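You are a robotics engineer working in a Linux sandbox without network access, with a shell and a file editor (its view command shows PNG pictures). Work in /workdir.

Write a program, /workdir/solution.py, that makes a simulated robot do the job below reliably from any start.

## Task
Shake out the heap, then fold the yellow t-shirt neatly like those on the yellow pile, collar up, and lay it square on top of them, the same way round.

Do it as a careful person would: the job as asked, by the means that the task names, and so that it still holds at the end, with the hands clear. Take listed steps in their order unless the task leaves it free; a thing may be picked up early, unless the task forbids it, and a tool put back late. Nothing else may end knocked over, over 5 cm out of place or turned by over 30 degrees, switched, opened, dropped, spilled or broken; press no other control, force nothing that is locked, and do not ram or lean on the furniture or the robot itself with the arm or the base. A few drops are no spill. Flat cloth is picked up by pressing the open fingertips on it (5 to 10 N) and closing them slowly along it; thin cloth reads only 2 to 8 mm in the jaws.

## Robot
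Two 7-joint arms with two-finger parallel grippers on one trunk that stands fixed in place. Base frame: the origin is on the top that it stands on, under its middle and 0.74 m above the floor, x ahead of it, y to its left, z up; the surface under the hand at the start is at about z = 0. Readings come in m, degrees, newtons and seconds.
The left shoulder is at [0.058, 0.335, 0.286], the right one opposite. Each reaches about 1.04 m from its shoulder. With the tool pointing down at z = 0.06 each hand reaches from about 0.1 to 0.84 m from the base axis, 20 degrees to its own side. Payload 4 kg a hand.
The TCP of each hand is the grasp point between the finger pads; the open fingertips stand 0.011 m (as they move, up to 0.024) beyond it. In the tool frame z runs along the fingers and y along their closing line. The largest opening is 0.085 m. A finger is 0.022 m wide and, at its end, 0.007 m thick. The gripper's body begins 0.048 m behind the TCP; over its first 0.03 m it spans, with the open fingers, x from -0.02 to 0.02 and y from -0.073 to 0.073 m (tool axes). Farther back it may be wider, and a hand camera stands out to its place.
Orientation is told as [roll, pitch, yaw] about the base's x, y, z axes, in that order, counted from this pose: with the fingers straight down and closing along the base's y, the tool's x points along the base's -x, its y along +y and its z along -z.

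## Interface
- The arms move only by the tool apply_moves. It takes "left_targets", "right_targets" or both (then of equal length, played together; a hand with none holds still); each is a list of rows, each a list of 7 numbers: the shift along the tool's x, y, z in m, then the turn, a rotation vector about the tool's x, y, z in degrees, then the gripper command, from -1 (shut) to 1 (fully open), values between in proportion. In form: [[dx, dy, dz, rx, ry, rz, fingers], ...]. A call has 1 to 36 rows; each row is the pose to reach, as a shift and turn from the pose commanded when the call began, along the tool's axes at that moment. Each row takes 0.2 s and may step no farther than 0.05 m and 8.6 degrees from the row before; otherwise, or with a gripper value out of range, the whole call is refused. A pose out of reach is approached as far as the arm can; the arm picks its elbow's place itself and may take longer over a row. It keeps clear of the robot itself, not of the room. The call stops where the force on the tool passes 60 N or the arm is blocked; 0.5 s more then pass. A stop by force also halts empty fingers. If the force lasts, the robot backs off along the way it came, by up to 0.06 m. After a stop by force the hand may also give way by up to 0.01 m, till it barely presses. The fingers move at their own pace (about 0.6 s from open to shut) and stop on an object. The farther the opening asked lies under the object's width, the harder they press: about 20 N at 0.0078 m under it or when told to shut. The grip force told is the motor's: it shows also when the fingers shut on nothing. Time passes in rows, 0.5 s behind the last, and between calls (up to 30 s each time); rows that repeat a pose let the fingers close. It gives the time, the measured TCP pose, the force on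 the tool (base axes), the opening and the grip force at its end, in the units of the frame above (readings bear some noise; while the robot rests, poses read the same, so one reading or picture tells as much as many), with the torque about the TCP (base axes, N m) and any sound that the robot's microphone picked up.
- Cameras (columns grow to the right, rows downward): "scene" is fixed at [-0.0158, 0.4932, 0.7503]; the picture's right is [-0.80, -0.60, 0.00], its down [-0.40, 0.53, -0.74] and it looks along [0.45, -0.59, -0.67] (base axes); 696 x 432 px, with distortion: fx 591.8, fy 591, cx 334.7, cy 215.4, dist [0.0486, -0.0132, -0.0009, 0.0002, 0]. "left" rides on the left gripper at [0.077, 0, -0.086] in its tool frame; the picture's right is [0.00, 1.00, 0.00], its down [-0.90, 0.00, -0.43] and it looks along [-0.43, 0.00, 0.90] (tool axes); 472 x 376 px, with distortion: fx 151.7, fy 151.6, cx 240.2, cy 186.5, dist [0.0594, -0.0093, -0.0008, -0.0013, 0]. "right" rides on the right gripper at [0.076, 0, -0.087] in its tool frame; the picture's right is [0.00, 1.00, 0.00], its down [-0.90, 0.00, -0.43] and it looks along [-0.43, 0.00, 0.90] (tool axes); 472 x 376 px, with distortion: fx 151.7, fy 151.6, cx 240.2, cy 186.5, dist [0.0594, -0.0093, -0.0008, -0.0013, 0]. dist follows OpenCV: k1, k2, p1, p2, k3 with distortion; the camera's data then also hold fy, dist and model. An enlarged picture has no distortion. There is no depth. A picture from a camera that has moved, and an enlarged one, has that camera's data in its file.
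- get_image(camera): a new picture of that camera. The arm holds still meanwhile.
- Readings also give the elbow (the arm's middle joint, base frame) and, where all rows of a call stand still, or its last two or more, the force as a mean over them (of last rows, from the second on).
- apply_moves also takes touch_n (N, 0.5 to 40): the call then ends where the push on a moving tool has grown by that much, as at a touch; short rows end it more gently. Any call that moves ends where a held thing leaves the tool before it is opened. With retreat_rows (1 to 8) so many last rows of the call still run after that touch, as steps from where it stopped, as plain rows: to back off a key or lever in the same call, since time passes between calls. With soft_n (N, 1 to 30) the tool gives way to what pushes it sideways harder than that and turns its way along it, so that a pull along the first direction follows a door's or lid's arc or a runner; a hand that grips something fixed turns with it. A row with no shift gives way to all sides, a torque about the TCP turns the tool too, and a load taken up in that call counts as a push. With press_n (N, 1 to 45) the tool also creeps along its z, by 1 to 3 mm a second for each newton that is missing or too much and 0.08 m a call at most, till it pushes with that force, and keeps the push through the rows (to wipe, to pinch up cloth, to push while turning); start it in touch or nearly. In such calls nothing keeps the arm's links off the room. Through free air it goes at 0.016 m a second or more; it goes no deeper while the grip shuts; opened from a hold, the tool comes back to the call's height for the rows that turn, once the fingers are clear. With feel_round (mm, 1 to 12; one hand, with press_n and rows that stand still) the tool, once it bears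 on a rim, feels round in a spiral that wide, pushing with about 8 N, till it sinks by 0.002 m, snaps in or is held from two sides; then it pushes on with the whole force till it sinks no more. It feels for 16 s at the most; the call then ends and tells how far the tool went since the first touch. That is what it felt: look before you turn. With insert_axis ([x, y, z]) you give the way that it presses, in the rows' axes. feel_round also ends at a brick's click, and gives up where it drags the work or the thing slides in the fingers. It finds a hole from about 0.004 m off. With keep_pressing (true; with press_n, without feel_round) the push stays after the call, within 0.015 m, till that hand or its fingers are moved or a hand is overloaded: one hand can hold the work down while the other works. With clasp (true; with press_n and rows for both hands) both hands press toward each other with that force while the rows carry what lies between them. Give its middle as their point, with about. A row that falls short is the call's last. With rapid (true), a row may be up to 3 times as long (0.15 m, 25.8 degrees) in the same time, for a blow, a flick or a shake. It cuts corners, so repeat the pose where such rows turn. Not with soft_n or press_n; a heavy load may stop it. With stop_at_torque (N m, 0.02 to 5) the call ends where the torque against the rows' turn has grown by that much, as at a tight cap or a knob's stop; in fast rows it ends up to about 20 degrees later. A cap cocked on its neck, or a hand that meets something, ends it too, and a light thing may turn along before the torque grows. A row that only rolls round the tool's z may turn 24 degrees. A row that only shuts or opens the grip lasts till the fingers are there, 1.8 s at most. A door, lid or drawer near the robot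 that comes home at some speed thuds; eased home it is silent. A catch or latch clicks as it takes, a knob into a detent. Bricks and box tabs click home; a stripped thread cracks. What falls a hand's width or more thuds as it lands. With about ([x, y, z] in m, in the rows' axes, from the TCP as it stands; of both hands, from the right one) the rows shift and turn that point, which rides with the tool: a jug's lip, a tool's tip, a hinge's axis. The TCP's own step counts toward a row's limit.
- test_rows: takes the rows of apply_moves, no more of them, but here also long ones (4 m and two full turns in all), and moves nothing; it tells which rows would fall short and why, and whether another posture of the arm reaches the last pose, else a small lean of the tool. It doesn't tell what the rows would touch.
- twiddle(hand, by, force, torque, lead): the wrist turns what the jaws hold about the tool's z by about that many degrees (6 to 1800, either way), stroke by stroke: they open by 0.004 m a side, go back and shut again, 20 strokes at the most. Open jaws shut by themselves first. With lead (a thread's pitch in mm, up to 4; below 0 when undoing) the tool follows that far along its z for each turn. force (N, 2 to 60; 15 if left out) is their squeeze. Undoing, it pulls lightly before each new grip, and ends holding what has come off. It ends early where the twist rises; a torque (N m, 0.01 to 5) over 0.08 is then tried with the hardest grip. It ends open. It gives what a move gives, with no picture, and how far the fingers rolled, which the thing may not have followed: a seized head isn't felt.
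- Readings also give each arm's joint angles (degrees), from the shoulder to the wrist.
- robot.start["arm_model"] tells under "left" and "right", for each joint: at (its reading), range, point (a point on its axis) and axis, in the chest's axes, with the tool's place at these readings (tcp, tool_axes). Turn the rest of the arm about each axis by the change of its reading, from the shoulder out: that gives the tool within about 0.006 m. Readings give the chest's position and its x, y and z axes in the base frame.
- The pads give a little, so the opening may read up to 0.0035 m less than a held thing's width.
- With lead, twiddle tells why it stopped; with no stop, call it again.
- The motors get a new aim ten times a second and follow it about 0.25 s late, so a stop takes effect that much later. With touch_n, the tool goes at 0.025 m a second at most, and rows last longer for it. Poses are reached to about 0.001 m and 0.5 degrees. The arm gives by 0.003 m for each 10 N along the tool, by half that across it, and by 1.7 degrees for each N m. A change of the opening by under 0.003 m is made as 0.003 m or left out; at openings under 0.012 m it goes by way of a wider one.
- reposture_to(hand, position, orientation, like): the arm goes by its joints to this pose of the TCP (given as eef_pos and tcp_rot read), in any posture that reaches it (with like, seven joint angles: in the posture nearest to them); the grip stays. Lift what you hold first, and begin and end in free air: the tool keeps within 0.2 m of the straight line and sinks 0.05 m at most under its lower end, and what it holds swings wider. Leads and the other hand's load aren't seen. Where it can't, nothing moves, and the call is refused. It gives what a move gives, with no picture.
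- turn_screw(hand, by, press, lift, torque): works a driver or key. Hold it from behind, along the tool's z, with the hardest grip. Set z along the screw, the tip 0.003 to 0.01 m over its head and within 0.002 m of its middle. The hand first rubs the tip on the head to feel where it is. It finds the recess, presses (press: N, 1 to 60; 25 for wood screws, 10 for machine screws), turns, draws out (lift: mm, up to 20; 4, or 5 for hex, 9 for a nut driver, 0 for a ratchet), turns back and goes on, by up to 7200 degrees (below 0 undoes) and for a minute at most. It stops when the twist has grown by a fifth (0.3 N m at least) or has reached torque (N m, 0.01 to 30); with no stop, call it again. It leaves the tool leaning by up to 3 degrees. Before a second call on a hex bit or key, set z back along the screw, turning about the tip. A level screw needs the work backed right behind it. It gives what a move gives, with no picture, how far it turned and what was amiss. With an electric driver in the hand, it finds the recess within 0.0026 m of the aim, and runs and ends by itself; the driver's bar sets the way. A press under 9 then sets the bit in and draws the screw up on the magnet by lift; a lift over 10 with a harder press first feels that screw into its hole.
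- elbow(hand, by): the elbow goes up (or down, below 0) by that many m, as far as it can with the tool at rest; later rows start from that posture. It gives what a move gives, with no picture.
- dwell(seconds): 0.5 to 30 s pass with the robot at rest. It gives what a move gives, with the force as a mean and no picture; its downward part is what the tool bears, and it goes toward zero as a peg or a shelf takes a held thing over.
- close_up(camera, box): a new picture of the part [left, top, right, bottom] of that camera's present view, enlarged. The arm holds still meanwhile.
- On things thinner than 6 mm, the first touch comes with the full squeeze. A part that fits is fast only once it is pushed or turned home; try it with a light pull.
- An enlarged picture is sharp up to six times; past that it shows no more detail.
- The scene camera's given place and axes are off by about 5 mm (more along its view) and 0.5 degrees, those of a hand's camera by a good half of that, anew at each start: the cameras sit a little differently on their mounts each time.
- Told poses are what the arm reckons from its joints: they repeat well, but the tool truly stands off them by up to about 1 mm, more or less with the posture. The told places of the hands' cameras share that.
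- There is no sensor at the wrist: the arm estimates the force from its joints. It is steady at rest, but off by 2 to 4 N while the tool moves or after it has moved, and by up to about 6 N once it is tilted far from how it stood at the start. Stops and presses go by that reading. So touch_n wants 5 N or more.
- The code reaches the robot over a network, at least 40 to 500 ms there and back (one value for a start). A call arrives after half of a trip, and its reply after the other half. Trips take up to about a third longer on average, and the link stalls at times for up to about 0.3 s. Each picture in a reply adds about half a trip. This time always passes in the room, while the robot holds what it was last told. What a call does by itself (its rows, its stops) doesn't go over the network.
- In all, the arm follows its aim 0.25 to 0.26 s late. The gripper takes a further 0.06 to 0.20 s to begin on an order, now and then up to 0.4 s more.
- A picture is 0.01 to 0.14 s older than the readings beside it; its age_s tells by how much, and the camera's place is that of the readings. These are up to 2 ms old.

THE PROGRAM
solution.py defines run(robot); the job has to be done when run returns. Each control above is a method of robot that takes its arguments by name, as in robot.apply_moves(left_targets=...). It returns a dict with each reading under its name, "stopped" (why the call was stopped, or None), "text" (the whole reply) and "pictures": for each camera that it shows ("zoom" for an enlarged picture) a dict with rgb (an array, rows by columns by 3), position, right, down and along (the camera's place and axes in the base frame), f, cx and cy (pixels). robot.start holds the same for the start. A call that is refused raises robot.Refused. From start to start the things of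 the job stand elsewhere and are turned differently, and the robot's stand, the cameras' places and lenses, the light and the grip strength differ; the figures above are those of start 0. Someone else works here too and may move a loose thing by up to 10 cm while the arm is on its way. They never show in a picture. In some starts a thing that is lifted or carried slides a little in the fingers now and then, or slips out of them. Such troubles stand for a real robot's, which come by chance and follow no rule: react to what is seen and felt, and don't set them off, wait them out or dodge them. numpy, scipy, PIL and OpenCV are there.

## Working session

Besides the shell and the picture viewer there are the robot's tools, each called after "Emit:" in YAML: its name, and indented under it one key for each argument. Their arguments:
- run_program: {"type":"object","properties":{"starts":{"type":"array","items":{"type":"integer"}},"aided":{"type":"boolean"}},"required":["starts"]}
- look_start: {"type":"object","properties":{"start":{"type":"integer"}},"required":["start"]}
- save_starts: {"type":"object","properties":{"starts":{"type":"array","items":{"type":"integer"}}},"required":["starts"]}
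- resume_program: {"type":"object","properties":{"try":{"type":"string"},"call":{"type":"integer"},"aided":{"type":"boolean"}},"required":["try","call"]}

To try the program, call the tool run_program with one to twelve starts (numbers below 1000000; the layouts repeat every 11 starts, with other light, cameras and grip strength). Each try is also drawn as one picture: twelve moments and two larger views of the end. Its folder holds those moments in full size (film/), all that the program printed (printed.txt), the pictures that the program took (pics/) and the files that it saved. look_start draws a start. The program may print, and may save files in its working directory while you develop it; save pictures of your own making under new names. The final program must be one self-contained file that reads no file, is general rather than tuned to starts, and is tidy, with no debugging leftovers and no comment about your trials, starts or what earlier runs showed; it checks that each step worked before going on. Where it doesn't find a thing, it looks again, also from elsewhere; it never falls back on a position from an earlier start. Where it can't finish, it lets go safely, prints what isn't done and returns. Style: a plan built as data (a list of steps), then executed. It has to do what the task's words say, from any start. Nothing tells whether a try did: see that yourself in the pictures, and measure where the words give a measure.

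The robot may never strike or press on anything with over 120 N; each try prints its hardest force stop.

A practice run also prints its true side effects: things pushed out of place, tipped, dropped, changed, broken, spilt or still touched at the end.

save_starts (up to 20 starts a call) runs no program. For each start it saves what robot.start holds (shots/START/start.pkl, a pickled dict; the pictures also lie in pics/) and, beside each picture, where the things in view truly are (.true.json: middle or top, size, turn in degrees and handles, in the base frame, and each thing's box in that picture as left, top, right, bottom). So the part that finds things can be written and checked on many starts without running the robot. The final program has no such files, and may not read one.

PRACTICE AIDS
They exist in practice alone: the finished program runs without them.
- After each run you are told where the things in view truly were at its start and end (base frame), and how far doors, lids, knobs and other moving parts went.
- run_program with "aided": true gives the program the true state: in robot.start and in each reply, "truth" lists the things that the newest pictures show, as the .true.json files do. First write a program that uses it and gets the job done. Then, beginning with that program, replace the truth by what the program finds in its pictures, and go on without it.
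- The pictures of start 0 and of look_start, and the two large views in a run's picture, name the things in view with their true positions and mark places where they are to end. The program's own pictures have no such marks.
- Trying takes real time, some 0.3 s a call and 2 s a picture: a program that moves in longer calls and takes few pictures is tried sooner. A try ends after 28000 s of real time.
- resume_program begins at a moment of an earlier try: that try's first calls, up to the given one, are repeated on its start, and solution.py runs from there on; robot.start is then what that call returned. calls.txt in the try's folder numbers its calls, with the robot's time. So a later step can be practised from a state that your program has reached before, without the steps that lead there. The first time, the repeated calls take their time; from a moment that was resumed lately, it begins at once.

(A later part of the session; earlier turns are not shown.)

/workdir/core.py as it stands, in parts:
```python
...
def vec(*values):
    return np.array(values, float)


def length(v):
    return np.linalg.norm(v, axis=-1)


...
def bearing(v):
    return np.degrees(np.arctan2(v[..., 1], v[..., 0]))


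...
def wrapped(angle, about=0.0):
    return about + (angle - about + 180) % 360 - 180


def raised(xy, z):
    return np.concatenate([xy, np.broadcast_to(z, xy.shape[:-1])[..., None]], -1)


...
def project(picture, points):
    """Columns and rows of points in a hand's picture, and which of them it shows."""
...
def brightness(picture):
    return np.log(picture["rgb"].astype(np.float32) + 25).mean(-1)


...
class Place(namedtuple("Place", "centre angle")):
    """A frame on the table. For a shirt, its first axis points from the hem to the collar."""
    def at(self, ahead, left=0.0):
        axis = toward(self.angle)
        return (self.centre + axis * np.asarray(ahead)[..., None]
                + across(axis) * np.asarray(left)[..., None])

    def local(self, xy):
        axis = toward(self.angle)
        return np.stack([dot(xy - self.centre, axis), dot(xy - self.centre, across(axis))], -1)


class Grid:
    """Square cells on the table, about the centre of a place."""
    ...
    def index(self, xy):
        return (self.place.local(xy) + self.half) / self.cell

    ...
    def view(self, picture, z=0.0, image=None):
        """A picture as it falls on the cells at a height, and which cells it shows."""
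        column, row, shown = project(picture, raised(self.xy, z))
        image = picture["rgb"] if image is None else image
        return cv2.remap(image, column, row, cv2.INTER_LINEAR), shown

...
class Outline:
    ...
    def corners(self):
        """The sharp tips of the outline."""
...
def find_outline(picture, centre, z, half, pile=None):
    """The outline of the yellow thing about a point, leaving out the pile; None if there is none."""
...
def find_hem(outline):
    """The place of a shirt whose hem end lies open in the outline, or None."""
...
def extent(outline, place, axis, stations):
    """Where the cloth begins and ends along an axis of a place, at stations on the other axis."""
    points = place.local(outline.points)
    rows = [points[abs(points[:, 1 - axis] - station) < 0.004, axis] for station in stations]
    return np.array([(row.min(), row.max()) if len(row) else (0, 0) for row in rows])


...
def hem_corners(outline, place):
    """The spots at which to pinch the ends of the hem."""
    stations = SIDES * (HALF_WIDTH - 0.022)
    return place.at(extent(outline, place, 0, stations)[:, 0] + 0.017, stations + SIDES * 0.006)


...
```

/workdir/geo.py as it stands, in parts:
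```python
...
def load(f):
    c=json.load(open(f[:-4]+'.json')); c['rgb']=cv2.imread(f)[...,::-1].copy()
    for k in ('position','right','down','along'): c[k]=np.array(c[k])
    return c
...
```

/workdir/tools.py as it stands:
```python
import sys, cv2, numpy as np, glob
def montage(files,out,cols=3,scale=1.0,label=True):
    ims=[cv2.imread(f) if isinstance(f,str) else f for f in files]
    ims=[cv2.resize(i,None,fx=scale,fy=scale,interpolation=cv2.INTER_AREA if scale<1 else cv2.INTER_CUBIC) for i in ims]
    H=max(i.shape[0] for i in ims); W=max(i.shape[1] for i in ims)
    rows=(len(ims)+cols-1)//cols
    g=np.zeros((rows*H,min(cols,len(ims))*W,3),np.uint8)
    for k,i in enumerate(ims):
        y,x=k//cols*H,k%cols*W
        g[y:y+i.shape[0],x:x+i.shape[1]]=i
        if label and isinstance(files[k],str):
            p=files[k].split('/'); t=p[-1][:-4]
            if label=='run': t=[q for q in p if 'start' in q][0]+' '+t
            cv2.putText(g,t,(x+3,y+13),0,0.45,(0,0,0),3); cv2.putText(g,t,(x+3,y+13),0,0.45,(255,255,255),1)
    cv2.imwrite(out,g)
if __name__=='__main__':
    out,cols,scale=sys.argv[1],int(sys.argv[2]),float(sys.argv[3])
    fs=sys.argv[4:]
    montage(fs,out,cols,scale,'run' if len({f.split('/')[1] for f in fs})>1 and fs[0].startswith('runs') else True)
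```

```bash
cd /workdir; cat lg.py strip.py last.py; for s in 110 111 112 113 114 115 116 117 118 119 120 121; do echo "== $s"; grep -E '^(!|PRE|TRY|== STEP)' runs/021_start$s/log.txt | cut -c1-200 | sed 's/== STEP/S/' | tr '\n' ';' | cut -c1-1300; echo; done
```

```text
"""lg.py RUN_START from to : compact log"""
import sys,re
f=open(f'runs/{sys.argv[1]}/log.txt').read().split('\n')[int(sys.argv[2])-1:int(sys.argv[3])]
for l in f:
    l=re.sub(r' F\[[^\]]*\]| \(\d+s\)| e\d\.\d\d','',l); l=re.sub(r"'by': (\d\.\d\d\d)\d*",r'\1',l); l=l.replace('hand out of reach, approached as far as the arm can','OOR').replace(', ',','); l=re.sub(r'(?<![\d.])0\.','.',l); l=re.sub(r'(\d)\.0(?=[,\]])',r'\1',l)
    print(l[:int(sys.argv[4]) if len(sys.argv)>4 else 210])
"""strip.py RUN [maxcols] [scale] [starts...] : one row of annotated looks per start"""
import sys,glob,cv2,numpy as np
run=sys.argv[1]; cols=int(sys.argv[2]); sc=float(sys.argv[3]); first=int(sys.argv[4]); ds=sorted(glob.glob(f'runs/{run}_start*'))
if len(sys.argv)>5: ds=[d for d in ds if d.split('start')[1] in sys.argv[5:]]
ims=[]
for d in ds:
    fs=sorted(glob.glob(d+'/v*.png')); ims+=[cv2.imread(f) for f in (fs[first:] if first<0 else fs[first-1:])]
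from tools import montage
montage(ims,'tmp/m.png',cols,sc)
"""last.py RUN n starts.. : last n looks (not the pile's) in the shirt's frame at 1 px/1.6 mm"""
import sys,glob,pickle,re
from core import *
from tools import montage
ims=[]; n=int(sys.argv[2])
for k in sys.argv[3:]:
    d=f'runs/{sys.argv[1]}_start{k}'; L=open(d+'/log.txt').read()
    hems=re.findall(r'< find_hem P\(\[([-\d.]+), ([-\d.]+)\],([-\d]+)\)',L); pile=pickle.load(open(d+'/room.pkl','rb'))[1]
    n0=L[:L.rindex('> take',0,L.rindex('< cuff_of',0,L.rindex('< cuff_of'))+200) if 0 else L.rindex('< cuff_of',0,L.rindex('< cuff_of'))].count('< look')
    if not hems:
        t=pickle.load(open(f'{d}/o{n0:02d}.pkl','rb'))[4]; hem=np.array(t['own_corners'])[:2,:2].mean(0); a=bearing(vec(*t['neck'][:2])-hem); hems=[(*(hem+toward(a)*.195),a)]
    p=Place(vec(*hems[-1][:2]),float(hems[-1][2])); fs=sorted(glob.glob(d+'/o*.pkl')); row=[]
    for f in fs[::-1]:
        pic,target,radius,z,t=pickle.load(open(f,'rb')); on=length(target-pile.centre)<.04
        if on and z<.05: continue
        q=pile if on else Place(p.at(.09),p.angle) if radius<.2 else p; half=.15 if radius<.2 else .24
        g=Grid(q,half,half/150); im=np.ascontiguousarray(g.view(pic,z)[0][::-1,::-1,::-1])
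        if on: cv2.rectangle(im,(60,50),(240,250),(255,0,0),1)
        if t:
            for c,col in zip(t['own_corners']+[t['neck']],[(0,0,255)]*2+[(0,200,0)]*2+[(255,255,255)]): cv2.circle(im,tuple(int(300-v) for v in g.index(vec(*c[:2]))[::-1]),3,col,1)
        cv2.putText(im,f"{k}.{f[-6:-4]} {t and t['top_z']}",(2,12),0,.45,(255,255,255),1); row.append(im)
        if len(row)==n: break
    ims+=row[::-1]
montage(ims,'tmp/m.png',n if n>3 else 2*n,1)
== 110
S find the pile and the heap t 0.0;S shake out the heap t 29.5;S spread the shirt face down t 81.8;! check_hold Trouble('a hand holds no cloth');!! STEP spread the shirt face down Trouble('a hand holds no cloth');S spread the shirt face down t 420.7;! check_hold Trouble('a hand holds no cloth');!! STEP spread the shirt face down Trouble('a hand holds no cloth');! play SystemError('dev time cap');

== 111
S find the pile and the heap t 0.0;S shake out the heap t 22.8;S spread the shirt face down t 73.9;S fold in one side t 185.5;S fold in the other side t 219.4;S fold the hem up to the collar t 240.7;S find the pile again t 256.2;S lay the shirt on the pile t 261.4;PRE 10 [0.175, 0.18] hem [[0.167, -0.034], [0.167, 0.05]] neck [0.174, -0.004] fold [-0.005, -0.004];TRY 2 0.014 0 [0.0036, 0.0032] neck z 0.034 hem z [0.037, 0.046];PRE 11 [0.168, 0.19] hem [[0.169, -0.042], [0.162, 0.05]] neck [0.18, -0.005] fold [0.069, 0.004];TRY 3 0.014 1 [0.0076, 0.0048] neck z 0.036 hem z [0.031, 0.058];

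== 112
S find the pile and the heap t 0.0;S shake out the heap t 26.9;S spread the shirt face down t 86.7;! look SystemError('dev time cap');!! STEP spread the shirt face down SystemError('dev time cap');

== 113
S find the pile and the heap t 0.0;S shake out the heap t 25.0;S spread the shirt face down t 77.4;! check_hold Trouble('a hand holds no cloth');!! STEP spread the shirt face down Trouble('a hand holds no cloth');S spread the shirt face down t 306.4;! go SystemError('dev time cap');!! STEP spread the shirt face down SystemError('dev time cap');

== 114
S find the pile and the heap t 0.0;S shake out the heap t 20.8;S spread the shirt face down t 73.0;! check_hold Trouble('a hand holds no cloth');!! STEP spread the shirt face down Trouble('a hand holds no cloth');S spread the shirt face down t 269.5;! check_hold Trouble('a hand holds no cloth');!! STEP spread the shirt face down Trouble('a hand holds no cloth');S spread the shirt face down t 319.4;! play SystemError('dev time cap');!! STEP spread the shirt face down SystemError('dev time cap');

== 115
S find the pile and the heap t 0.0;S shake out the heap t 34.7;S spread the shirt face down t 90.7;S fold in one side t 290.1;S fold in the other side t 308.6;S fold the hem up to the collar t 326.5;S find the pile again t 347.8;S lay the shirt on the pile t 351.3;PRE 12 [0.18, 0.164] hem [[0.146, -0.058], [0.143, 0.059]] neck [0.175, 0.011] fold [-0.03, -0.025];TRY 2 0.024 0 [0.0089, 0.0037] neck z 0.047 hem z [0.052, 0.041];PRE 13 [0.164, 0.145] hem [[0.136, -0.059], [0.135, 0.063]] neck [0.163, 0.011] fold [-0.036, -0.032];TRY 3 0.024 1 [0.0081, 0.0085] neck z 0.041 hem z [0.069, 0.044];

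== 116
S find the pile and the heap t 0.0;S shake out the heap t 25.9;S spread the shirt face down t 84.8;S fold in one side t 248.7;S fold in the other side t 270.1;S fold the hem up to the collar t 290.2;S find the pile again t 307.1;S lay the shirt on the pile t 310.3;PRE 11 [0.164, 0.17] hem [[0.131, -0.065], [0.138, 0.061]] neck [0.172, -0.004] fold [-0.023, -0.027];TRY 3 0.024 0 [0.0065, 0.0076] neck z 0.05 hem z [0.043, 0.056];

== 117
S find the pile and the heap t 0.0;S shake out the heap t 22.6;S spread the shirt face down t 71.3;S fold in one side t 249.7;S fold in the other side t 309.3;S fold the hem up to the collar t 367.2;! go Trouble('the arms found no way');!! STEP fold the hem up to the collar Trouble('the arms found no way');! go Trouble('the arms found no way');S spread the shirt face down t 399.4;! go SystemError('dev time cap');!! STEP spread the shirt face down SystemError('dev time cap');

== 118
S find the pile and the heap t 0.0;S shake out the heap t 31.5;S spread the shirt face down t 86.1;S fold in one side t 333.4;S fold in the other side t 354.2;S fold the hem up to the collar t 373.1;S find the pile again t 390.0;S lay the shirt on the pile t 393.1;PRE 13 [0.17, 0.161] hem [[0.154, -0.06], [0.141, 0.081]] neck [0.169, 0.014] fold [-0.018, -0.018];TRY 1 0.014 0 [0.0061, 0.0038] neck z 0.027 hem z [0.052, 0.046];

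== 119
S find the pile and the heap t 0.0;S shake out the heap t 23.1;S spread the shirt face down t 74.0;! play SystemError('dev time cap');!! STEP spread the shirt face down SystemError('dev time cap');

== 120
S find the pile and the heap t 0.0;S shake out the heap t 24.6;S spread the shirt face down t 75.9;! play SystemError('dev time cap');!! STEP spread the shirt face down SystemError('dev time cap');

== 121
S find the pile and the heap t 0.0;S shake out the heap t 23.0;S spread the shirt face down t 74.7;S fold in one side t 309.7;S fold in the other side t 335.1;S fold the hem up to the collar t 352.2;! check_hold Trouble('a hand holds no cloth');!! STEP fold the hem up to the collar Trouble('a hand holds no cloth');S spread the shirt face down t 368.1;! play SystemError('dev time cap');!! STEP spread the shirt face down SystemError('dev time cap');
```

```bash
cd /workdir; python3 strip.py 021 12 0.55 3 110 112 113 114 119 120; for s in 110 112 113 114 119 120; do ls runs/021_start$s/v*.png | wc -l; done
```

```text
13
13
13
14
14
12
```

View /workdir/tmp/m.png

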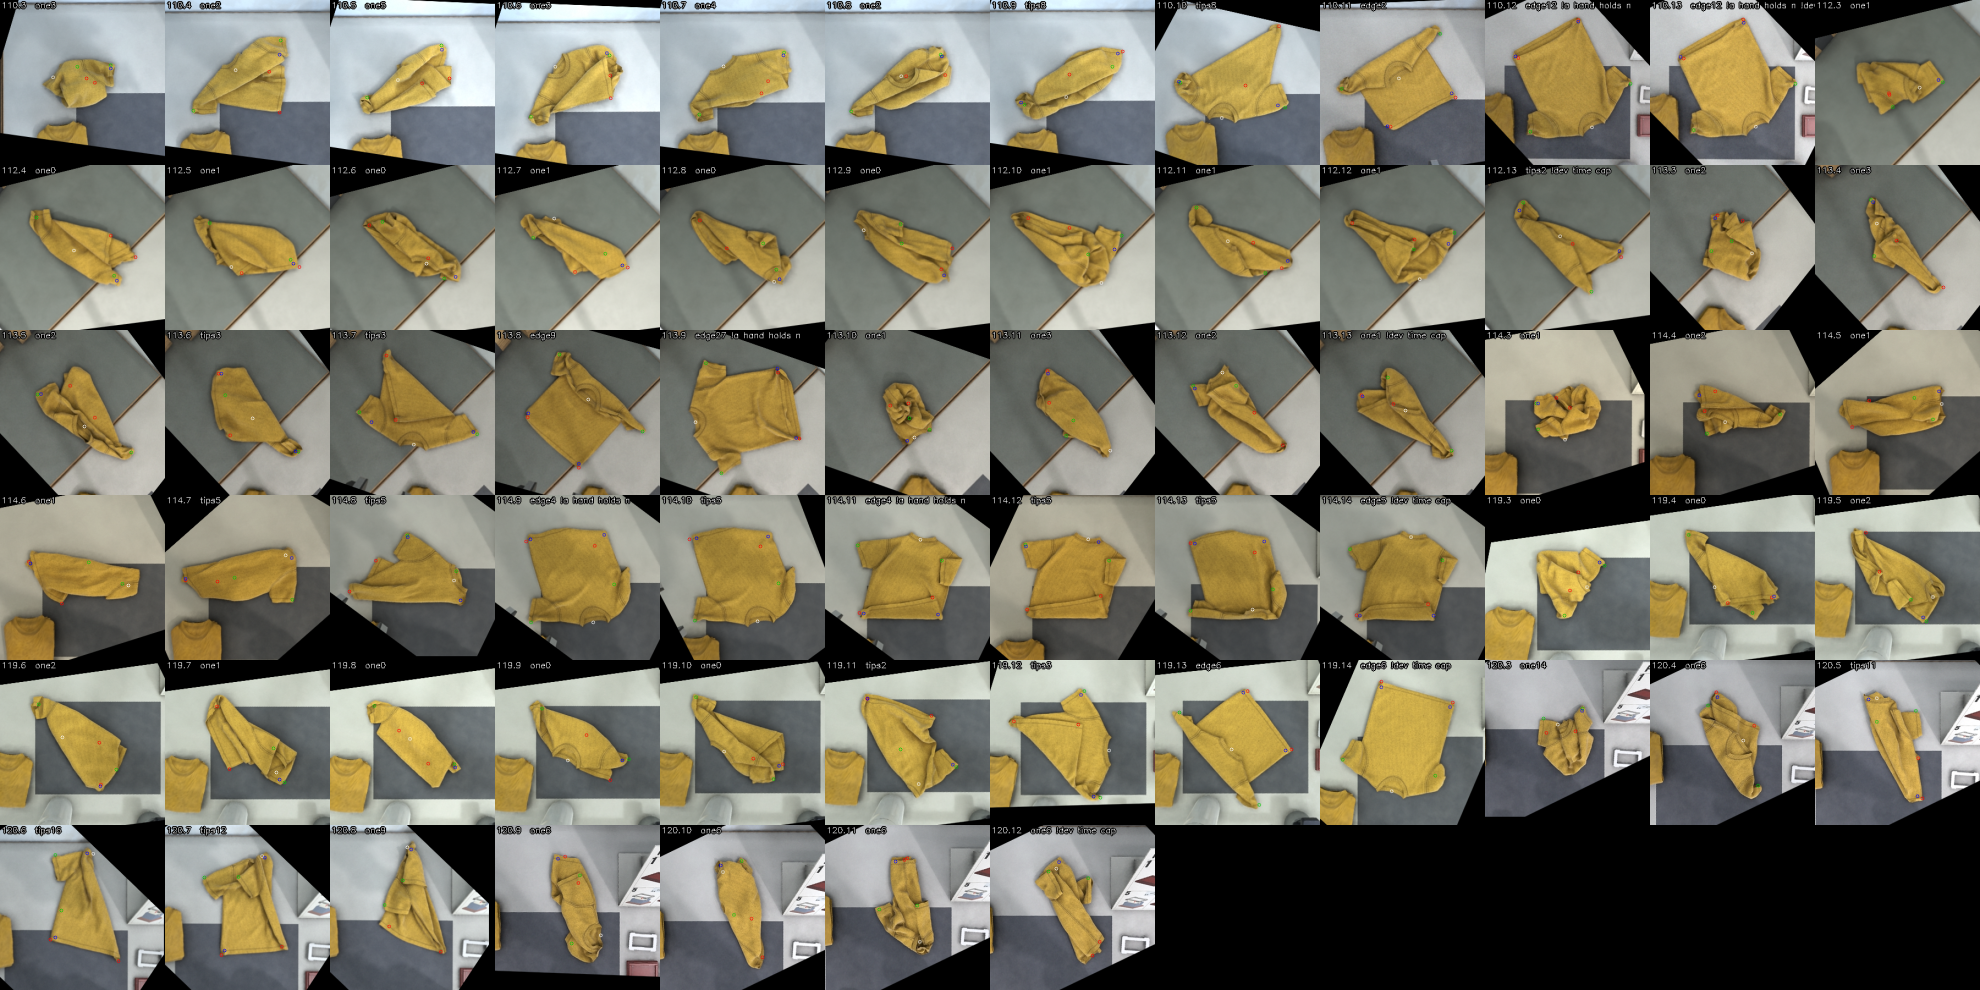

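```bash
cd /workdir; python3 - <<'EOF'
import cv2,pickle,numpy as np
from core import *
from tools import montage
ims=[]
for s,n in ((110,11),(110,12),(110,13),(113,8),(113,9),(114,9),(114,11),(114,14),(119,13),(119,14)):
    pic,target,radius,z,t=pickle.load(open(f'runs/021_start{s}/o{n:02d}.pkl','rb'))
    o=find_outline(pic,target,z,radius+.1); p=find_hem(o); g=Grid(Place(p.at(-.02),p.angle),.23,.23/190); im=np.ascontiguousarray(g.view(pic,z)[0][::-1,::-1,::-1])
    for c,col in zip(t['own_corners']+[t['neck']]+list(hem_corners(o,p)),[(0,0,255)]*2+[(0,200,0)]*2+[(255,255,255)]+[(255,0,0)]*2): cv2.circle(im,tuple(int(380-v) for v in g.index(vec(*c[:2]))[::-1]),3,col,1)
    cv2.putText(im,f'{s}.{n}',(2,14),0,.5,(255,255,255)); ims.append(im)
montage(ims,'tmp/m.png',5,1)
EOF
for s in 110 113 114; do grep -n -B4 "^! check_hold" runs/021_start$s/log.txt | grep -E "press|take" | sed -E 's/ J\[[^]]*\]//g' | cut -c1-220; done
```

```text
189-> take [[0.615, -0.15], [0.491, 0.079]] ([0.905, 0.424],0.028,0,0.000,0.600,7) (11.785,(1,0),(115.115,115.115)) 
191-  #140 apply 11 {'press_n': 7} t416.0 (20s)  l [0.498,0.081,0.026] F[0,0,6] w0.0 e0.56 | r [0.623,-0.148,0.026] F[2,1,6] w0.0036 e0.51 |
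207-> take [[0.614, -0.152], [0.49, 0.077]] ([0.909, 0.418],0.028,0,0.000,0.600,7) (11.793,(1,0),(114.677,114.677)) 
209-  #147 apply 11 {'press_n': 7} t434.0 (18s)  l [0.496,0.079,0.026] F[0,0,6] w0.0 e0.56 | r [0.622,-0.146,0.026] F[1,0,6] w0.0023 e0.51 |
185-  #129 apply 11 {'press_n': 7} t289.8 (24s)  l [0.682,0.017,0.027] F[0,0,7] w0.0032 e0.45 | r [0.434,-0.052,0.027] F[0,-2,6] w0.0029 e0.59 |
186-< take [[0.434, -0.052], [0.684, 0.018]]
166-  #115 apply 11 {'press_n': 7} t265.3 (22s)  l [0.624,0.154,0.027] F[0,2,7] w0.0 e0.51 | r [0.64,-0.112,0.027] F[2,3,6] w0.0 e0.48 |
207-  #137 apply 11 {'press_n': 7} t315.4 (28s)  l [0.352,0.129,0.029] F[-2,0,6] w0.0 e0.62 | r [0.347,-0.141,0.028] F[-4,2,8] w0.0061 e0.63 |
```

View /workdir/tmp/m.png

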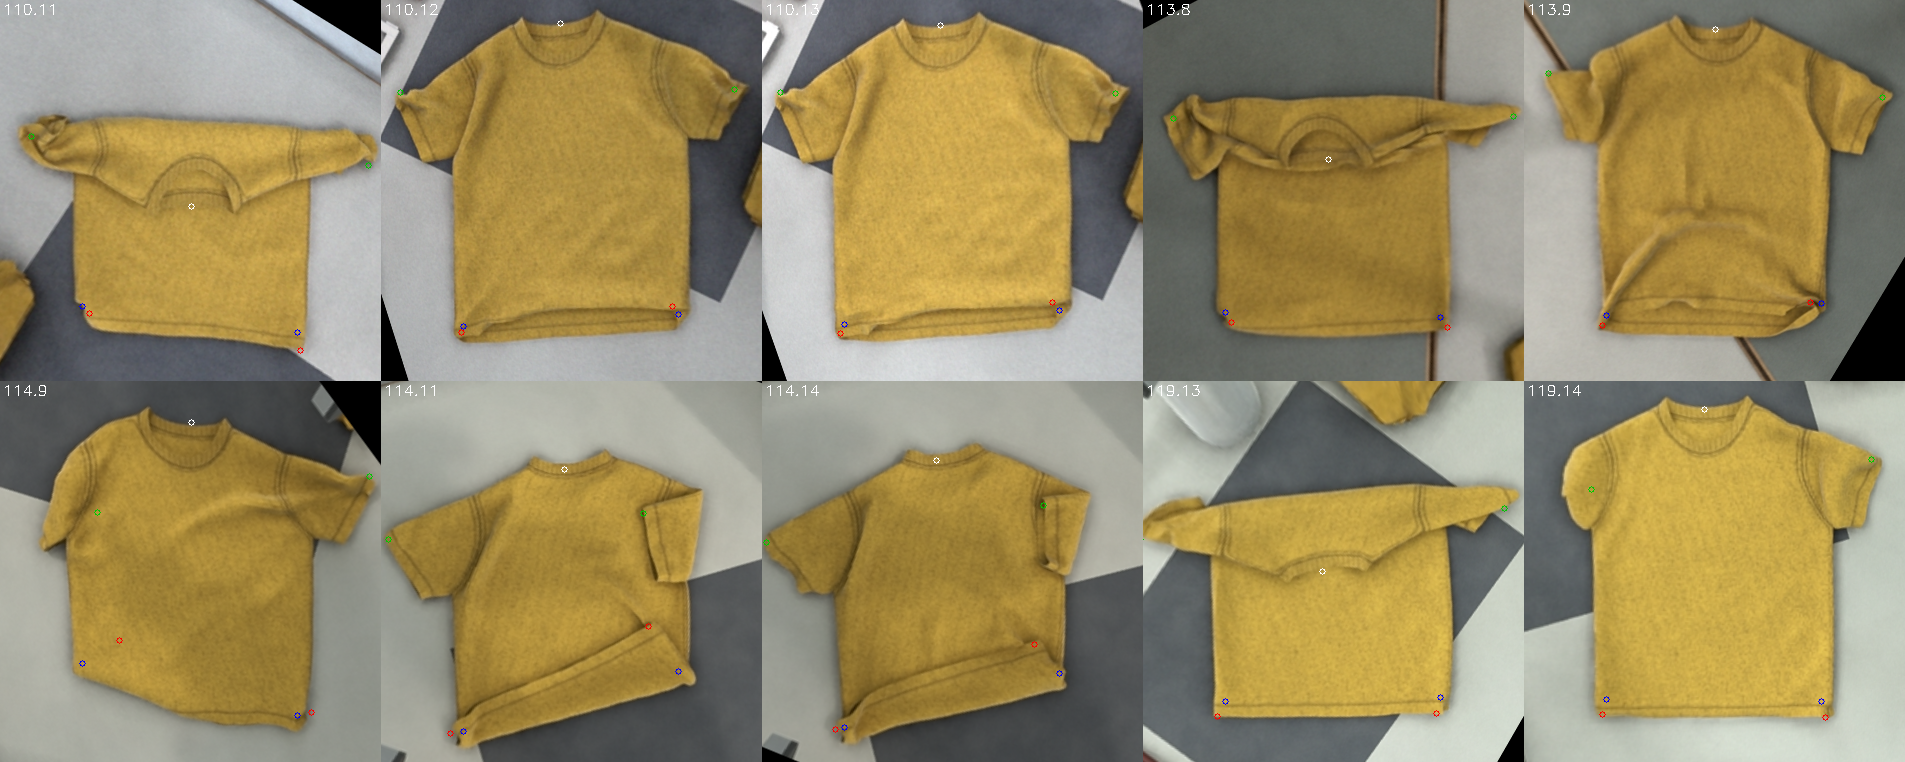

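```bash
cd /workdir; python3 last.py 021 6 111 115 116 118
```

```text
(no output)
```

View /workdir/tmp/m.png

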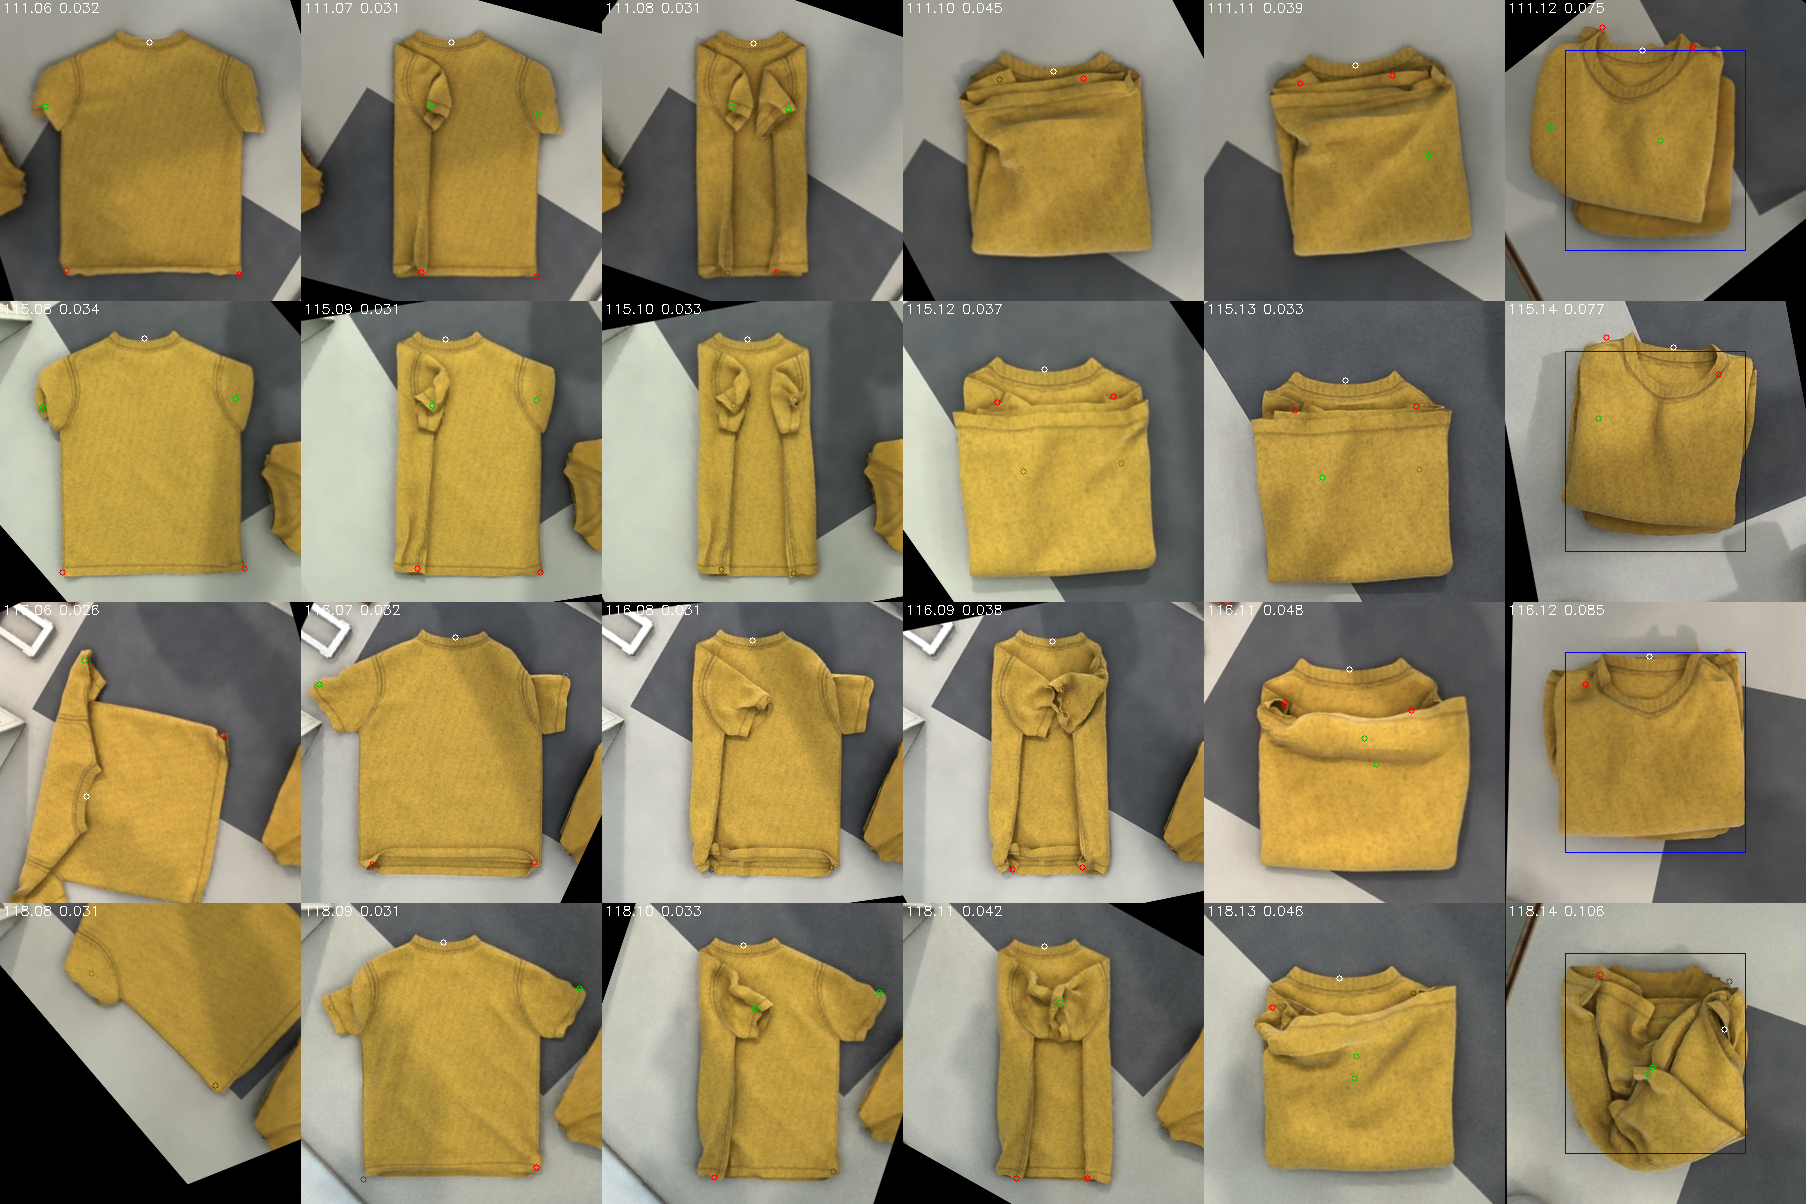

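```bash
cd /workdir
cat > tmp/ds.py <<'EOF'
import sys,glob,pickle; sys.path.insert(0,'/workdir')
from core import *
out=[]
for d in sorted(glob.glob('runs/01[789]_start*')+glob.glob('runs/02*_start*')):
    try: pile=pickle.load(open(d+'/room.pkl','rb'))[1]
    except Exception: continue
    for f in sorted(glob.glob(d+'/o*.pkl')):
        pic,target,radius,z,t=pickle.load(open(f,'rb'))
        if radius<.26 or not t: continue
        out.append((f[5:].replace('_start','/').replace('/o','.')[:-4],pic,target,radius,z,t,Place(*pile)))
pickle.dump(out,open('tmp/looks.pkl','wb')); print(len(out))
EOF
python3 tmp/ds.py
cat > tmp/st.py <<'EOF'
import sys,pickle; sys.path.insert(0,'/workdir')
from core import *
from tools import montage
def stitching(outline,hem,half):
    stations=np.linspace(-half+.02,half-.02,48)
    edge=extent(outline,hem,0,stations)[:,0]
    bow=np.polyval(np.polyfit(stations,edge,3),stations)
    xy=hem.at(bow+np.linspace(0.002,0.03,29)[:,None],stations+0*bow)
    c,r,_=project(outline.picture,raised(xy,0.004))
    light=cv2.remap(brightness(outline.picture),c,r,cv2.INTER_LINEAR).reshape(29,8,6).mean(-1)
    light=ndimage.gaussian_filter1d(light,.8,axis=0)
    dark=np.minimum(light[:-8],light[8:])-light[4:-4]
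    return dark[:13].max(0),abs(edge).max(),dark[:13].argmax(0)
rows=[]
for name,pic,target,radius,z,t,pile in pickle.load(open('tmp/looks.pkl','rb')):
    o=find_outline(pic,target,z,radius+.1,pile)
    if not o: continue
    T=np.array(t['own_corners'])[:2,:2]; old=find_hem(o)
    for a,b in itertools.permutations(o.corners(),2):
        half=length(a-b)/2
        if not .1<half<.165: continue
        hem=Place((a+b)/2,bearing(a-b)-90)
        if hem.local(o.centre)[0]<.04: continue
        err=min(length(T-[a,b]).max(),length(T-[b,a]).max())
        d,bow,at=stitching(o,hem,half)
        if bow>.04: continue
        rows.append((name,err,half,bow,np.sort(d)[1],np.median(d),bool(old) and abs(wrapped(old.angle-hem.angle))<15,np.median(at)))
pickle.dump(rows,open('tmp/st.pkl','wb'))
import numpy as np
for lab,sel in (('true',lambda r:r[1]<.025),('mid',lambda r:.025<=r[1]<.05),('false',lambda r:r[1]>=.05)):
    for old in (True,False):
        v=np.array([r[4] for r in rows if sel(r) and r[6]==old]); print(lab,'old',old,len(v),np.quantile(v,[0,.05,.25,.5,.75,.95,1]).round(3) if len(v) else '')
print([ (r[0],round(r[1],2),round(r[4],3)) for r in rows if r[1]>=.025 and r[4]>.02])
print([ (r[0],round(r[1],2),round(r[4],3),int(r[6])) for r in rows if r[1]<.025 and r[4]<.025])
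EOF
python3 tmp/st.py
```

```text
393
true old True 155 [-0.023 -0.008  0.037  0.078  0.099  0.112  0.13 ]
true old False 7 [-0.001  0.011  0.04   0.044  0.062  0.084  0.085]
mid old True 5 [-0.014 -0.013 -0.011  0.032  0.06   0.069  0.071]
mid old False 7 [-0.022 -0.021 -0.017  0.002  0.055  0.083  0.088]
false old True 9 [-0.018 -0.016 -0.006 -0.003  0.038  0.077  0.078]
false old False 1012 [-0.128 -0.021 -0.008 -0.001  0.004  0.012  0.073]
[('019/55.16', np.float64(0.03), np.float32(0.071)), ('019/57.06', np.float64(0.07), np.float32(0.075)), ('019/57.07', np.float64(0.06), np.float32(0.038)), ('019/58.09', np.float64(0.06), np.float32(0.027)), ('019/58.14', np.float64(0.06), np.float32(0.078)), ('019/61.06', np.float64(0.03), np.float32(0.088)), ('019/62.07', np.float64(0.09), np.float32(0.038)), ('019/62.09', np.float64(0.21), np.float32(0.054)), ('019/62.17', np.float64(0.33), np.float32(0.026)), ('019/62.17', np.float64(0.33), np.float32(0.054)), ('020/104.11', np.float64(0.21), np.float32(0.03)), ('020/104.18', np.float64(0.06), np.float32(0.028)), ('020/66.16', np.float64(0.14), np.float32(0.073)), ('020/70.14', np.float64(0.27), np.float32(0.068)), ('020/70.14', np.float64(0.33), np.float32(0.033)), ('020/70.15', np.float64(0.27), np.float32(0.053)), ('020/70.16', np.float64(0.27), np.float32(0.049)), ('020/70.17', np.float64(0.27), np.float32(0.057)), ('020/70.18', np.float64(0.3), np.float32(0.022)), ('020/70.18', np.float64(0.27), np.float32(0.036)), ('020/70.19', np.float64(0.28), np.float32(0.047)), ('020/71.14', np.float64(0.05), np.float32(0.061)), ('020/81.08', np.float64(0.14), np.float32(0.021)), ('020/92.12', np.float64(0.32), np.float32(0.047)), ('020/92.13', np.float64(0.27), np.float32(0.038)), ('020/92.14', np.float64(0.28), np.float32(0.029)),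 ('021/110.04', np.float64(0.09), np.float32(0.037)), ('021/110.12', np.float64(0.03), np.float32(0.06)), ('021/110.13', np.float64(0.03), np.float32(0.032)), ('021/113.06', np.float64(0.05), np.float32(0.07)), ('021/117.04', np.float64(0.1), np.float32(0.033)), ('021/119.09', np.float64(0.14), np.float32(0.043)), ('021/120.08', np.float64(0.03), np.float32(0.041))]
[('019/55.09', np.float64(0.02), np.float32(-0.023), 1), ('019/55.14', np.float64(0.01), np.float32(-0.012), 1), ('019/55.19', np.float64(0.01), np.float32(-0.008), 1), ('019/59.08', np.float64(0.01), np.float32(0.013), 1), ('019/60.09', np.float64(0.01), np.float32(0.003), 1), ('019/61.07', np.float64(0.01), np.float32(-0.007), 1), ('019/61.08', np.float64(0.01), np.float32(-0.006), 1), ('019/61.09', np.float64(0.01), np.float32(-0.004), 1), ('019/61.10', np.float64(0.01), np.float32(-0.005), 1), ('019/61.11', np.float64(0.01), np.float32(-0.007), 1), ('019/61.12', np.float64(0.01), np.float32(0.024), 1), ('019/63.08', np.float64(0.02), np.float32(0.017), 1), ('019/64.13', np.float64(0.01), np.float32(0.003), 1), ('019/64.14', np.float64(0.01), np.float32(-0.015), 1), ('019/64.21', np.float64(0.01), np.float32(0.015), 1), ('019/64.22', np.float64(0.01), np.float32(0.008), 1), ('019/64.23', np.float64(0.0), np.float32(-0.0), 1), ('020/66.15', np.float64(0.0), np.float32(0.01), 1), ('020/66.21', np.float64(0.01), np.float32(-0.001), 0), ('020/70.15', np.float64(0.02), np.float32(-0.009), 1), ('020/70.16', np.float64(0.02), np.float32(-0.012), 1), ('020/70.17', np.float64(0.02), np.float32(0.022), 1), ('020/70.18', np.float64(0.02), np.float32(-0.004), 1), ('020/70.19', np.float64(0.01), np.float32(-0.004), 1), ('020/71.09', np.float64(0.0), np.float32(-0.009), 1), ('020/71.12', np.float64(0.01), np.float32(0.017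), 1), ('020/77.12', np.float64(0.01), np.float32(-0.011), 1), ('020/81.12', np.float64(0.01), np.float32(0.018), 1), ('020/82.09', np.float64(0.0), np.float32(0.009), 1), ('020/92.07', np.float64(0.0), np.float32(0.022), 1), ('020/93.07', np.float64(0.02), np.float32(-0.01), 1), ('020/93.11', np.float64(0.01), np.float32(0.012), 1), ('020/99.08', np.float64(0.01), np.float32(0.017), 1), ('020/99.10', np.float64(0.01), np.float32(0.005), 1), ('021/118.09', np.float64(0.01), np.float32(-0.003), 1)]
```

```bash
cd /workdir; grep -n "== STEP" runs/021_start117/log.txt; grep -c elbow runs/021_start*/log.txt | tr '\n' ' '; echo; grep -cE "out of reach|arm near" runs/021_start*/log.txt | tr '\n' ' '; echo; grep -c repos runs/021_start*/log.txt | tr '\n' ' '; echo; n=$(grep -n "fold in one side" runs/021_start117/log.txt | cut -d: -f1); python3 lg.py 021_start117 $((n-32)) $((n+42)) 190
```

```text
1:== STEP find the pile and the heap t 0.0
31:== STEP shake out the heap t 22.6
41:== STEP spread the shirt face down t 71.3
157:== STEP fold in one side t 249.7
214:== STEP fold in the other side t 309.3
311:== STEP fold the hem up to the collar t 367.2
372:== STEP spread the shirt face down t 399.4
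runs/021_start110/log.txt:3 runs/021_start111/log.txt:10 runs/021_start112/log.txt:5 runs/021_start113/log.txt:11 runs/021_start114/log.txt:15 runs/021_start115/log.txt:7 runs/021_start116/log.txt:7 runs/021_start117/log.txt:72 runs/021_start118/log.txt:11 runs/021_start119/log.txt:1 runs/021_start120/log.txt:15 runs/021_start121/log.txt:6 
runs/021_start110/log.txt:0 runs/021_start111/log.txt:0 runs/021_start112/log.txt:0 runs/021_start113/log.txt:0 runs/021_start114/log.txt:0 runs/021_start115/log.txt:0 runs/021_start116/log.txt:0 runs/021_start117/log.txt:30 runs/021_start118/log.txt:0 runs/021_start119/log.txt:0 runs/021_start120/log.txt:0 runs/021_start121/log.txt:0 
runs/021_start110/log.txt:0 runs/021_start111/log.txt:2 runs/021_start112/log.txt:3 runs/021_start113/log.txt:0 runs/021_start114/log.txt:1 runs/021_start115/log.txt:1 runs/021_start116/log.txt:0 runs/021_start117/log.txt:0 runs/021_start118/log.txt:0 runs/021_start119/log.txt:0 runs/021_start120/log.txt:0 runs/021_start121/log.txt:1 
  #92 apply 9  t217.8  l [.271,.38,.404] w.0294 J[91,-40,43,101,27,109,-46] | r [.289,-.084,.454] w.0294 J[25,-5,-20,85,-2,88,-30] |
  #94 truth [[.425,.154,.006],[.483,-.115,.002],[.27,-.272,.015],[.197,.154,.006]] [.305,-.049,.006] .69 .023
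< look O([.322,-.027],.0808,True)
< find_hem P([.266,-.043],-163)
> next_lay [[.469,-.117],[.409,.136]] P([.266,-.043],-163) None 
< next_lay (72.934,Haul(1,0)->[[.48,.1],[.22,.17]])
> take [[.469,-.117],[.409,.136]] ([.956,.293],.028,0,.000,.600,7) (3.760,(1,0),(107.045,107.045)) 
  drift 3 of 9 .1 tw 10 [[126,-42,68,113,39,87,-32],[21,10,-14,97,.0,68,-63]]
  #95 apply 5  t221.0  l [.322,.299,.321] w.0294 J[113,-40,58,111,33,93,-37] | r [.354,-.095,.354] w.0294 J[21,4,-17,95,-1,74,-50] |
  drift 0 of 6 .1 tw 10 [[126,-42,68,113,39,87,-31],[21,10,-14,97,.0,68,-63]]
  #96 elbow 0 {'hand': 'left',.094} t223.6  l [.322,.299,.321] w.0294 J[64,-11,48,110,9,77,5] | r [.354,-.095,.354] w.0294 J[21,4,-17,95,-1,74,-50] |
  #97 apply 12  t227.8  l [.421,.141,.029] w.0294 J[46,41,28,114,-33,34,77] | r [.483,-.114,.029] w.0269 J[26,43,0,100,0,36,-100] |
  #98 apply 11 {'press_n': 7} t230.6  l [.416,.137,.026] w.0026 J[47,40,27,115,-34,32,76] | r [.476,-.115,.026] w.0019 J[27,43,0,102,0,35,-100] |
< take [[.476,-.115],[.415,.137]]
  #99 apply 19  t235.1  l [.178,-.018,.451] w.0026 J[95,8,30,72,-4,101,-54] | r [.42,-.081,.451] w.0019 J[29,19,-8,57,2,104,-47] |
> stretch .275 
  #100 apply 2  t236.1  l [.172,-.016,.451] w.0026 J[96,8,30,72,-4,101,-55] | r [.426,-.083,.451] w.0019 J[29,20,-8,56,2,105,-46] |
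  #101 apply 2  t237.0  l [.167,-.015,.451] w.0026 J[96,7,29,73,-4,101,-56] | r [.431,-.085,.451] w.0019 J[28,20,-8,56,2,105,-46] |
< stretch .268
  #102 apply 7 {'rapid': True} t239.3  l [.167,-.015,.451] w.0026 J[98,7,31,73,-4,101,-56] | r [.43,-.085,.451] w.0019 J[28,20,-8,56,2,105,-46] |
  #103 apply 19  t244.3  l [.227,.174,.032] w.0026 J[-1,40,-12,138,-43,28,50] | r [.478,.107,.035] w.0019 J[52,70,-4,41,16,87,-66] |
  #104 apply 3  t245.4  l [.224,.16,.04] w.0304 J[1,39,-12,138,-44,28,48] | r [.475,.093,.04] w.0301 J[51,67,-4,46,17,84,-66] |
  #105 apply 4  t246.8  l [.239,.177,.134] w.0304 J[2,21,-5,132,-31,50,34] | r [.474,.107,.138] w.0301 J[52,61,-4,40,16,94,-64] |
> look [.294,-.072] .290 .005 P([.372,.263],31) 
  #106 apply 11  t249.7  l [.271,.379,.404] w.0304 J[-5,-13,6,100,2,94,9] | r [.247,-.063,.475] w.0301 J[45,3,-11,72,0,104,-60] |
  #108 truth [[.208,.179,.003],[.472,.106,.012],[.422,-.165,.004],[.149,-.097,.001]] [.274,-.22,.002] .93 .025
< look O([.305,-.04],.1115,True)
< find_hem P([.304,-.047],-102)
< neckline_contrast .008049488
< face_of 0
> next_lay [[.467,.097],[.214,.16]] P([.304,-.047],-102) 0 
< next_lay (58.793,Haul(1,0)->[[.48,.1],[.22,.17]])
== STEP fold in one side t 249.7
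< cuff_of [.474,-.139]
> take [[.454,.102],[.445,-.133]] ([.979,-.204],.036,0,.000,.600,7) (4.169,(0,1),(258.256,258.256)) 
  #109 apply 15  t255.0  l [.473,.099,.028] w.0365 J[27,43,-4,101,4,36,-110] | r [.462,-.139,.029] w.0358 J[20,42,-8,106,11,34,43] |
  #110 apply 11 {'press_n': 7} t257.8  l [.463,.1,.026] w.0029 J[28,43,-3,103,4,34,-111] | r [.453,-.137,.028] w.0038 J[21,41,-8,108,11,32,42] |
< take [[.463,.1],[.453,-.137]]
  drift 3 of 6 3.0 bend- 6 [[74,38,35,131,9,1,-135],[84,30,35,136,29,10,-4]]
  #111 apply 5  t259.4  l [.423,.108,.047] w.0029 J[48,34,14,124,9,11,-124] | r [.374,-.12,.079] w.0038 J[60,27,18,129,24,16,11] |
  drift 0 of 3 3.0 bend- 6 [[74,38,35,131,8,1,-134],[84,31,36,136,29,9,-4]]
  #112 apply 3  t260.6  l [.405,.109,.05] w.0029 J[74,38,35,131,8,2,-133] | r [.338,-.112,.076] w.0038 J[84,31,35,136,28,10,-3] |
  drift 0 of 2 8.2 apartL 28 [[84,43,41,133,3,.0,-138],[102,40,46,140,26,3,-12]]
  #113 elbow 0 {'hand': 'left',.017} t261.5  l [.405,.109,.05] w.0029 J[73,38,35,131,8,2,-133] | r [.338,-.112,.076] w.0038 J[84,31,35,136,28,10,-3] |
  #114 elbow 0 {'hand': 'right',.011} t263.2  l [.405,.108,.05] w.0029 J[73,38,35,131,8,2,-133] | r [.338,-.112,.076] w.0038 J[77,29,26,136,49,13,-24] |
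  drift 0 of 2 8.7 apartL 28 [[84,43,41,133,3,.0,-138],[100,39,43,139,53,5,-40]]
  #115 apply 3  t264.4  l [.391,.11,.043] w.0029 J[84,43,42,132,2,1,-138] | r [.311,-.105,.058] w.0038 J[100,39,43,139,53,5,-40] |
  drift 0 of 1 14.4 apartL 28 [[91,50,45,133,-2,-2,-142],[110,52,48,140,48,-.0,-46]]
  #116 elbow 0 {'hand': 'left',.031} t269.8  l [.391,.11,.043] w.0029 J[84,43,41,133,-7,0,-128] | r [.311,-.105,.058] w.0038 J[100,39,43,139,53,5,-40] |
  #117 elbow 0 {'hand': 'right',.027} t271.9  l [.391,.11,.043] w.0029 J[84,43,42,133,-7,0,-129] | r [.311,-.105,.058] w.0038 J[84,34,20,139,81,19,-69] |
  drift 0 of 1 26.9 apartL 28 [[91,49,45,133,-12,-2,-133],[92,43,20,139,90,22,-89]]
  #118 apply 3  t276.4 ['stopped in row 1 (left hand): the arm was blocked (arm near the other arm); the commanded pose is now the measured one'] l [.391,.11,.043] w.0029 J[84,43,42,133,-9,0
  #119 elbow 0 {'hand': 'left',.031} t281.1  l [.391,.11,.043] w.0029 J[84,43,42,133,-9,0,-127] | r [.311,-.105,.058] w.0038 J[84,34,20,139,81,19,-69] |
  drift 0 of 1 25.1 apartL 28 [[88,48,43,133,-11,-2,-130],[92,43,21,139,90,22,-89]]
  #120 elbow 0 {'hand': 'left',.031} t285.4  l [.395,.103,.043] w.0029 J[68,38,19,132,-81,-16,-53] | r [.311,-.105,.058] w.0038 J[84,34,20,139,81,19,-69] |
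  drift 0 of 1 5.9 apartL 28 [[72,41,19,133,-84,-18,-56],[92,43,21,139,90,22,-89]]
  #121 apply 3  t286.5  l [.383,.117,.033] w.0029 J[69,41,16,132,-90,-20,-49] | r [.299,-.102,.032] w.0038 J[93,44,23,139,90,20,-88] |
  #122 apply 3  t287.7  l [.396,.114,.04] w.0301 J[68,40,16,131,-95,-20,-42] | r [.311,-.105,.04] w.0301 J[91,42,24,139,90,20,-85] |
  strain 2.8 twist 8 at 0 of 3 [[.41,.12,.02,262.88,29.87,10.13],[.32,-.11,.02,257.78,34.32,-8.74]]
  #123 apply 4  t290.0  l [.38,.113,.136] w.0301 J[31,17,-14,130,-133,-22,21] | r [.289,-.098,.134] w.0301 J[86,22,10,135,56,39,-48] |
> look [.305,-.04] .250 .005 P([.372,.263],31) 
  drift 1 of 8 .4 tw 10 [[2,6,-34,128,-164,-33,74],[78,9,6,127,39,48,-21]]
  #124 apply 1  t291.6  l [.381,.114,.152] w.0301 J[24,15,-20,129,-141,-24,32] | r [.289,-.098,.15] w.0301 J[85,19,9,134,53,42,-44] |
  drift 0 of 7 .4 tw 10 [[2,6,-34,128,-164,-33,74],[78,9,6,127,39,48,-21]]
  #125 apply 2  t293.0  l [.362,.16,.194] w.0301 J[-10,8,-48,127,-159,-33,69] | r [.29,-.097,.201] w.0301 J[73,10,1,127,40,49,-22] |
  drift 0 of 6 .3 tw 10 [[-28,-4,-49,124,-183,-45,115],[68,3,2,119,28,57,-4]]
  #126 apply 2  t296.3  l [.345,.203,.237] w.0301 J[-52,30,-105,124,-138,-60,61] | r [.29,-.095,.251] w.0301 J[68,3,1,119,28,57,-4] |
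  drift 0 of 5 .4 tw 10 [[-62,38,-119,120,-140,-76,76],[65,.0,4,110,19,66,10]]
  #127 elbow 0 {'hand': 'left',.051} t298.3  l [.345,.203,.238] w.0301 J[-70,9,-102,124,-164,-46,93] | r [.29,-.095,.251] w.0301 J[68,4,1,120,28,57,-4] |
  drift 0 of 5 .3 tw 10 [[-81,23,-118,120,-154,-64,98],[65,.0,4,110,19,66,10]]
  #128 apply 2  t299.3  l [.326,.25,.279] w.0301 J[-79,24,-118,120,-153,-64,97] | r [.292,-.094,.302] w.0301 J[64,0,4,110,18,66,11] |
  drift 0 of 4 .3 tw 10 [[-81,33,-125,114,-151,-81,107],[62,-1,6,100,12,77,20]]
  #129 elbow 0 {'hand': 'left',.031} t301.2  l [.326,.249,.279] w.0301 J[-111,12,-133,120,-170,-59,120] | r [.292,-.094,.302] w.0301 J[64,0,4,110,18,66,10] |
  drift 0 of 4 .2 tw 10 [[-110,19,-132,114,-165,-73,132],[62,-1,6,100,12,77,20]]
  #130 apply 2  t302.2  l [.308,.293,.321] w.0301 J[-112,18,-133,114,-166,-72,133] | r [.293,-.092,.352] w.0301 J[62,-1,6,100,12,77,20] |
```

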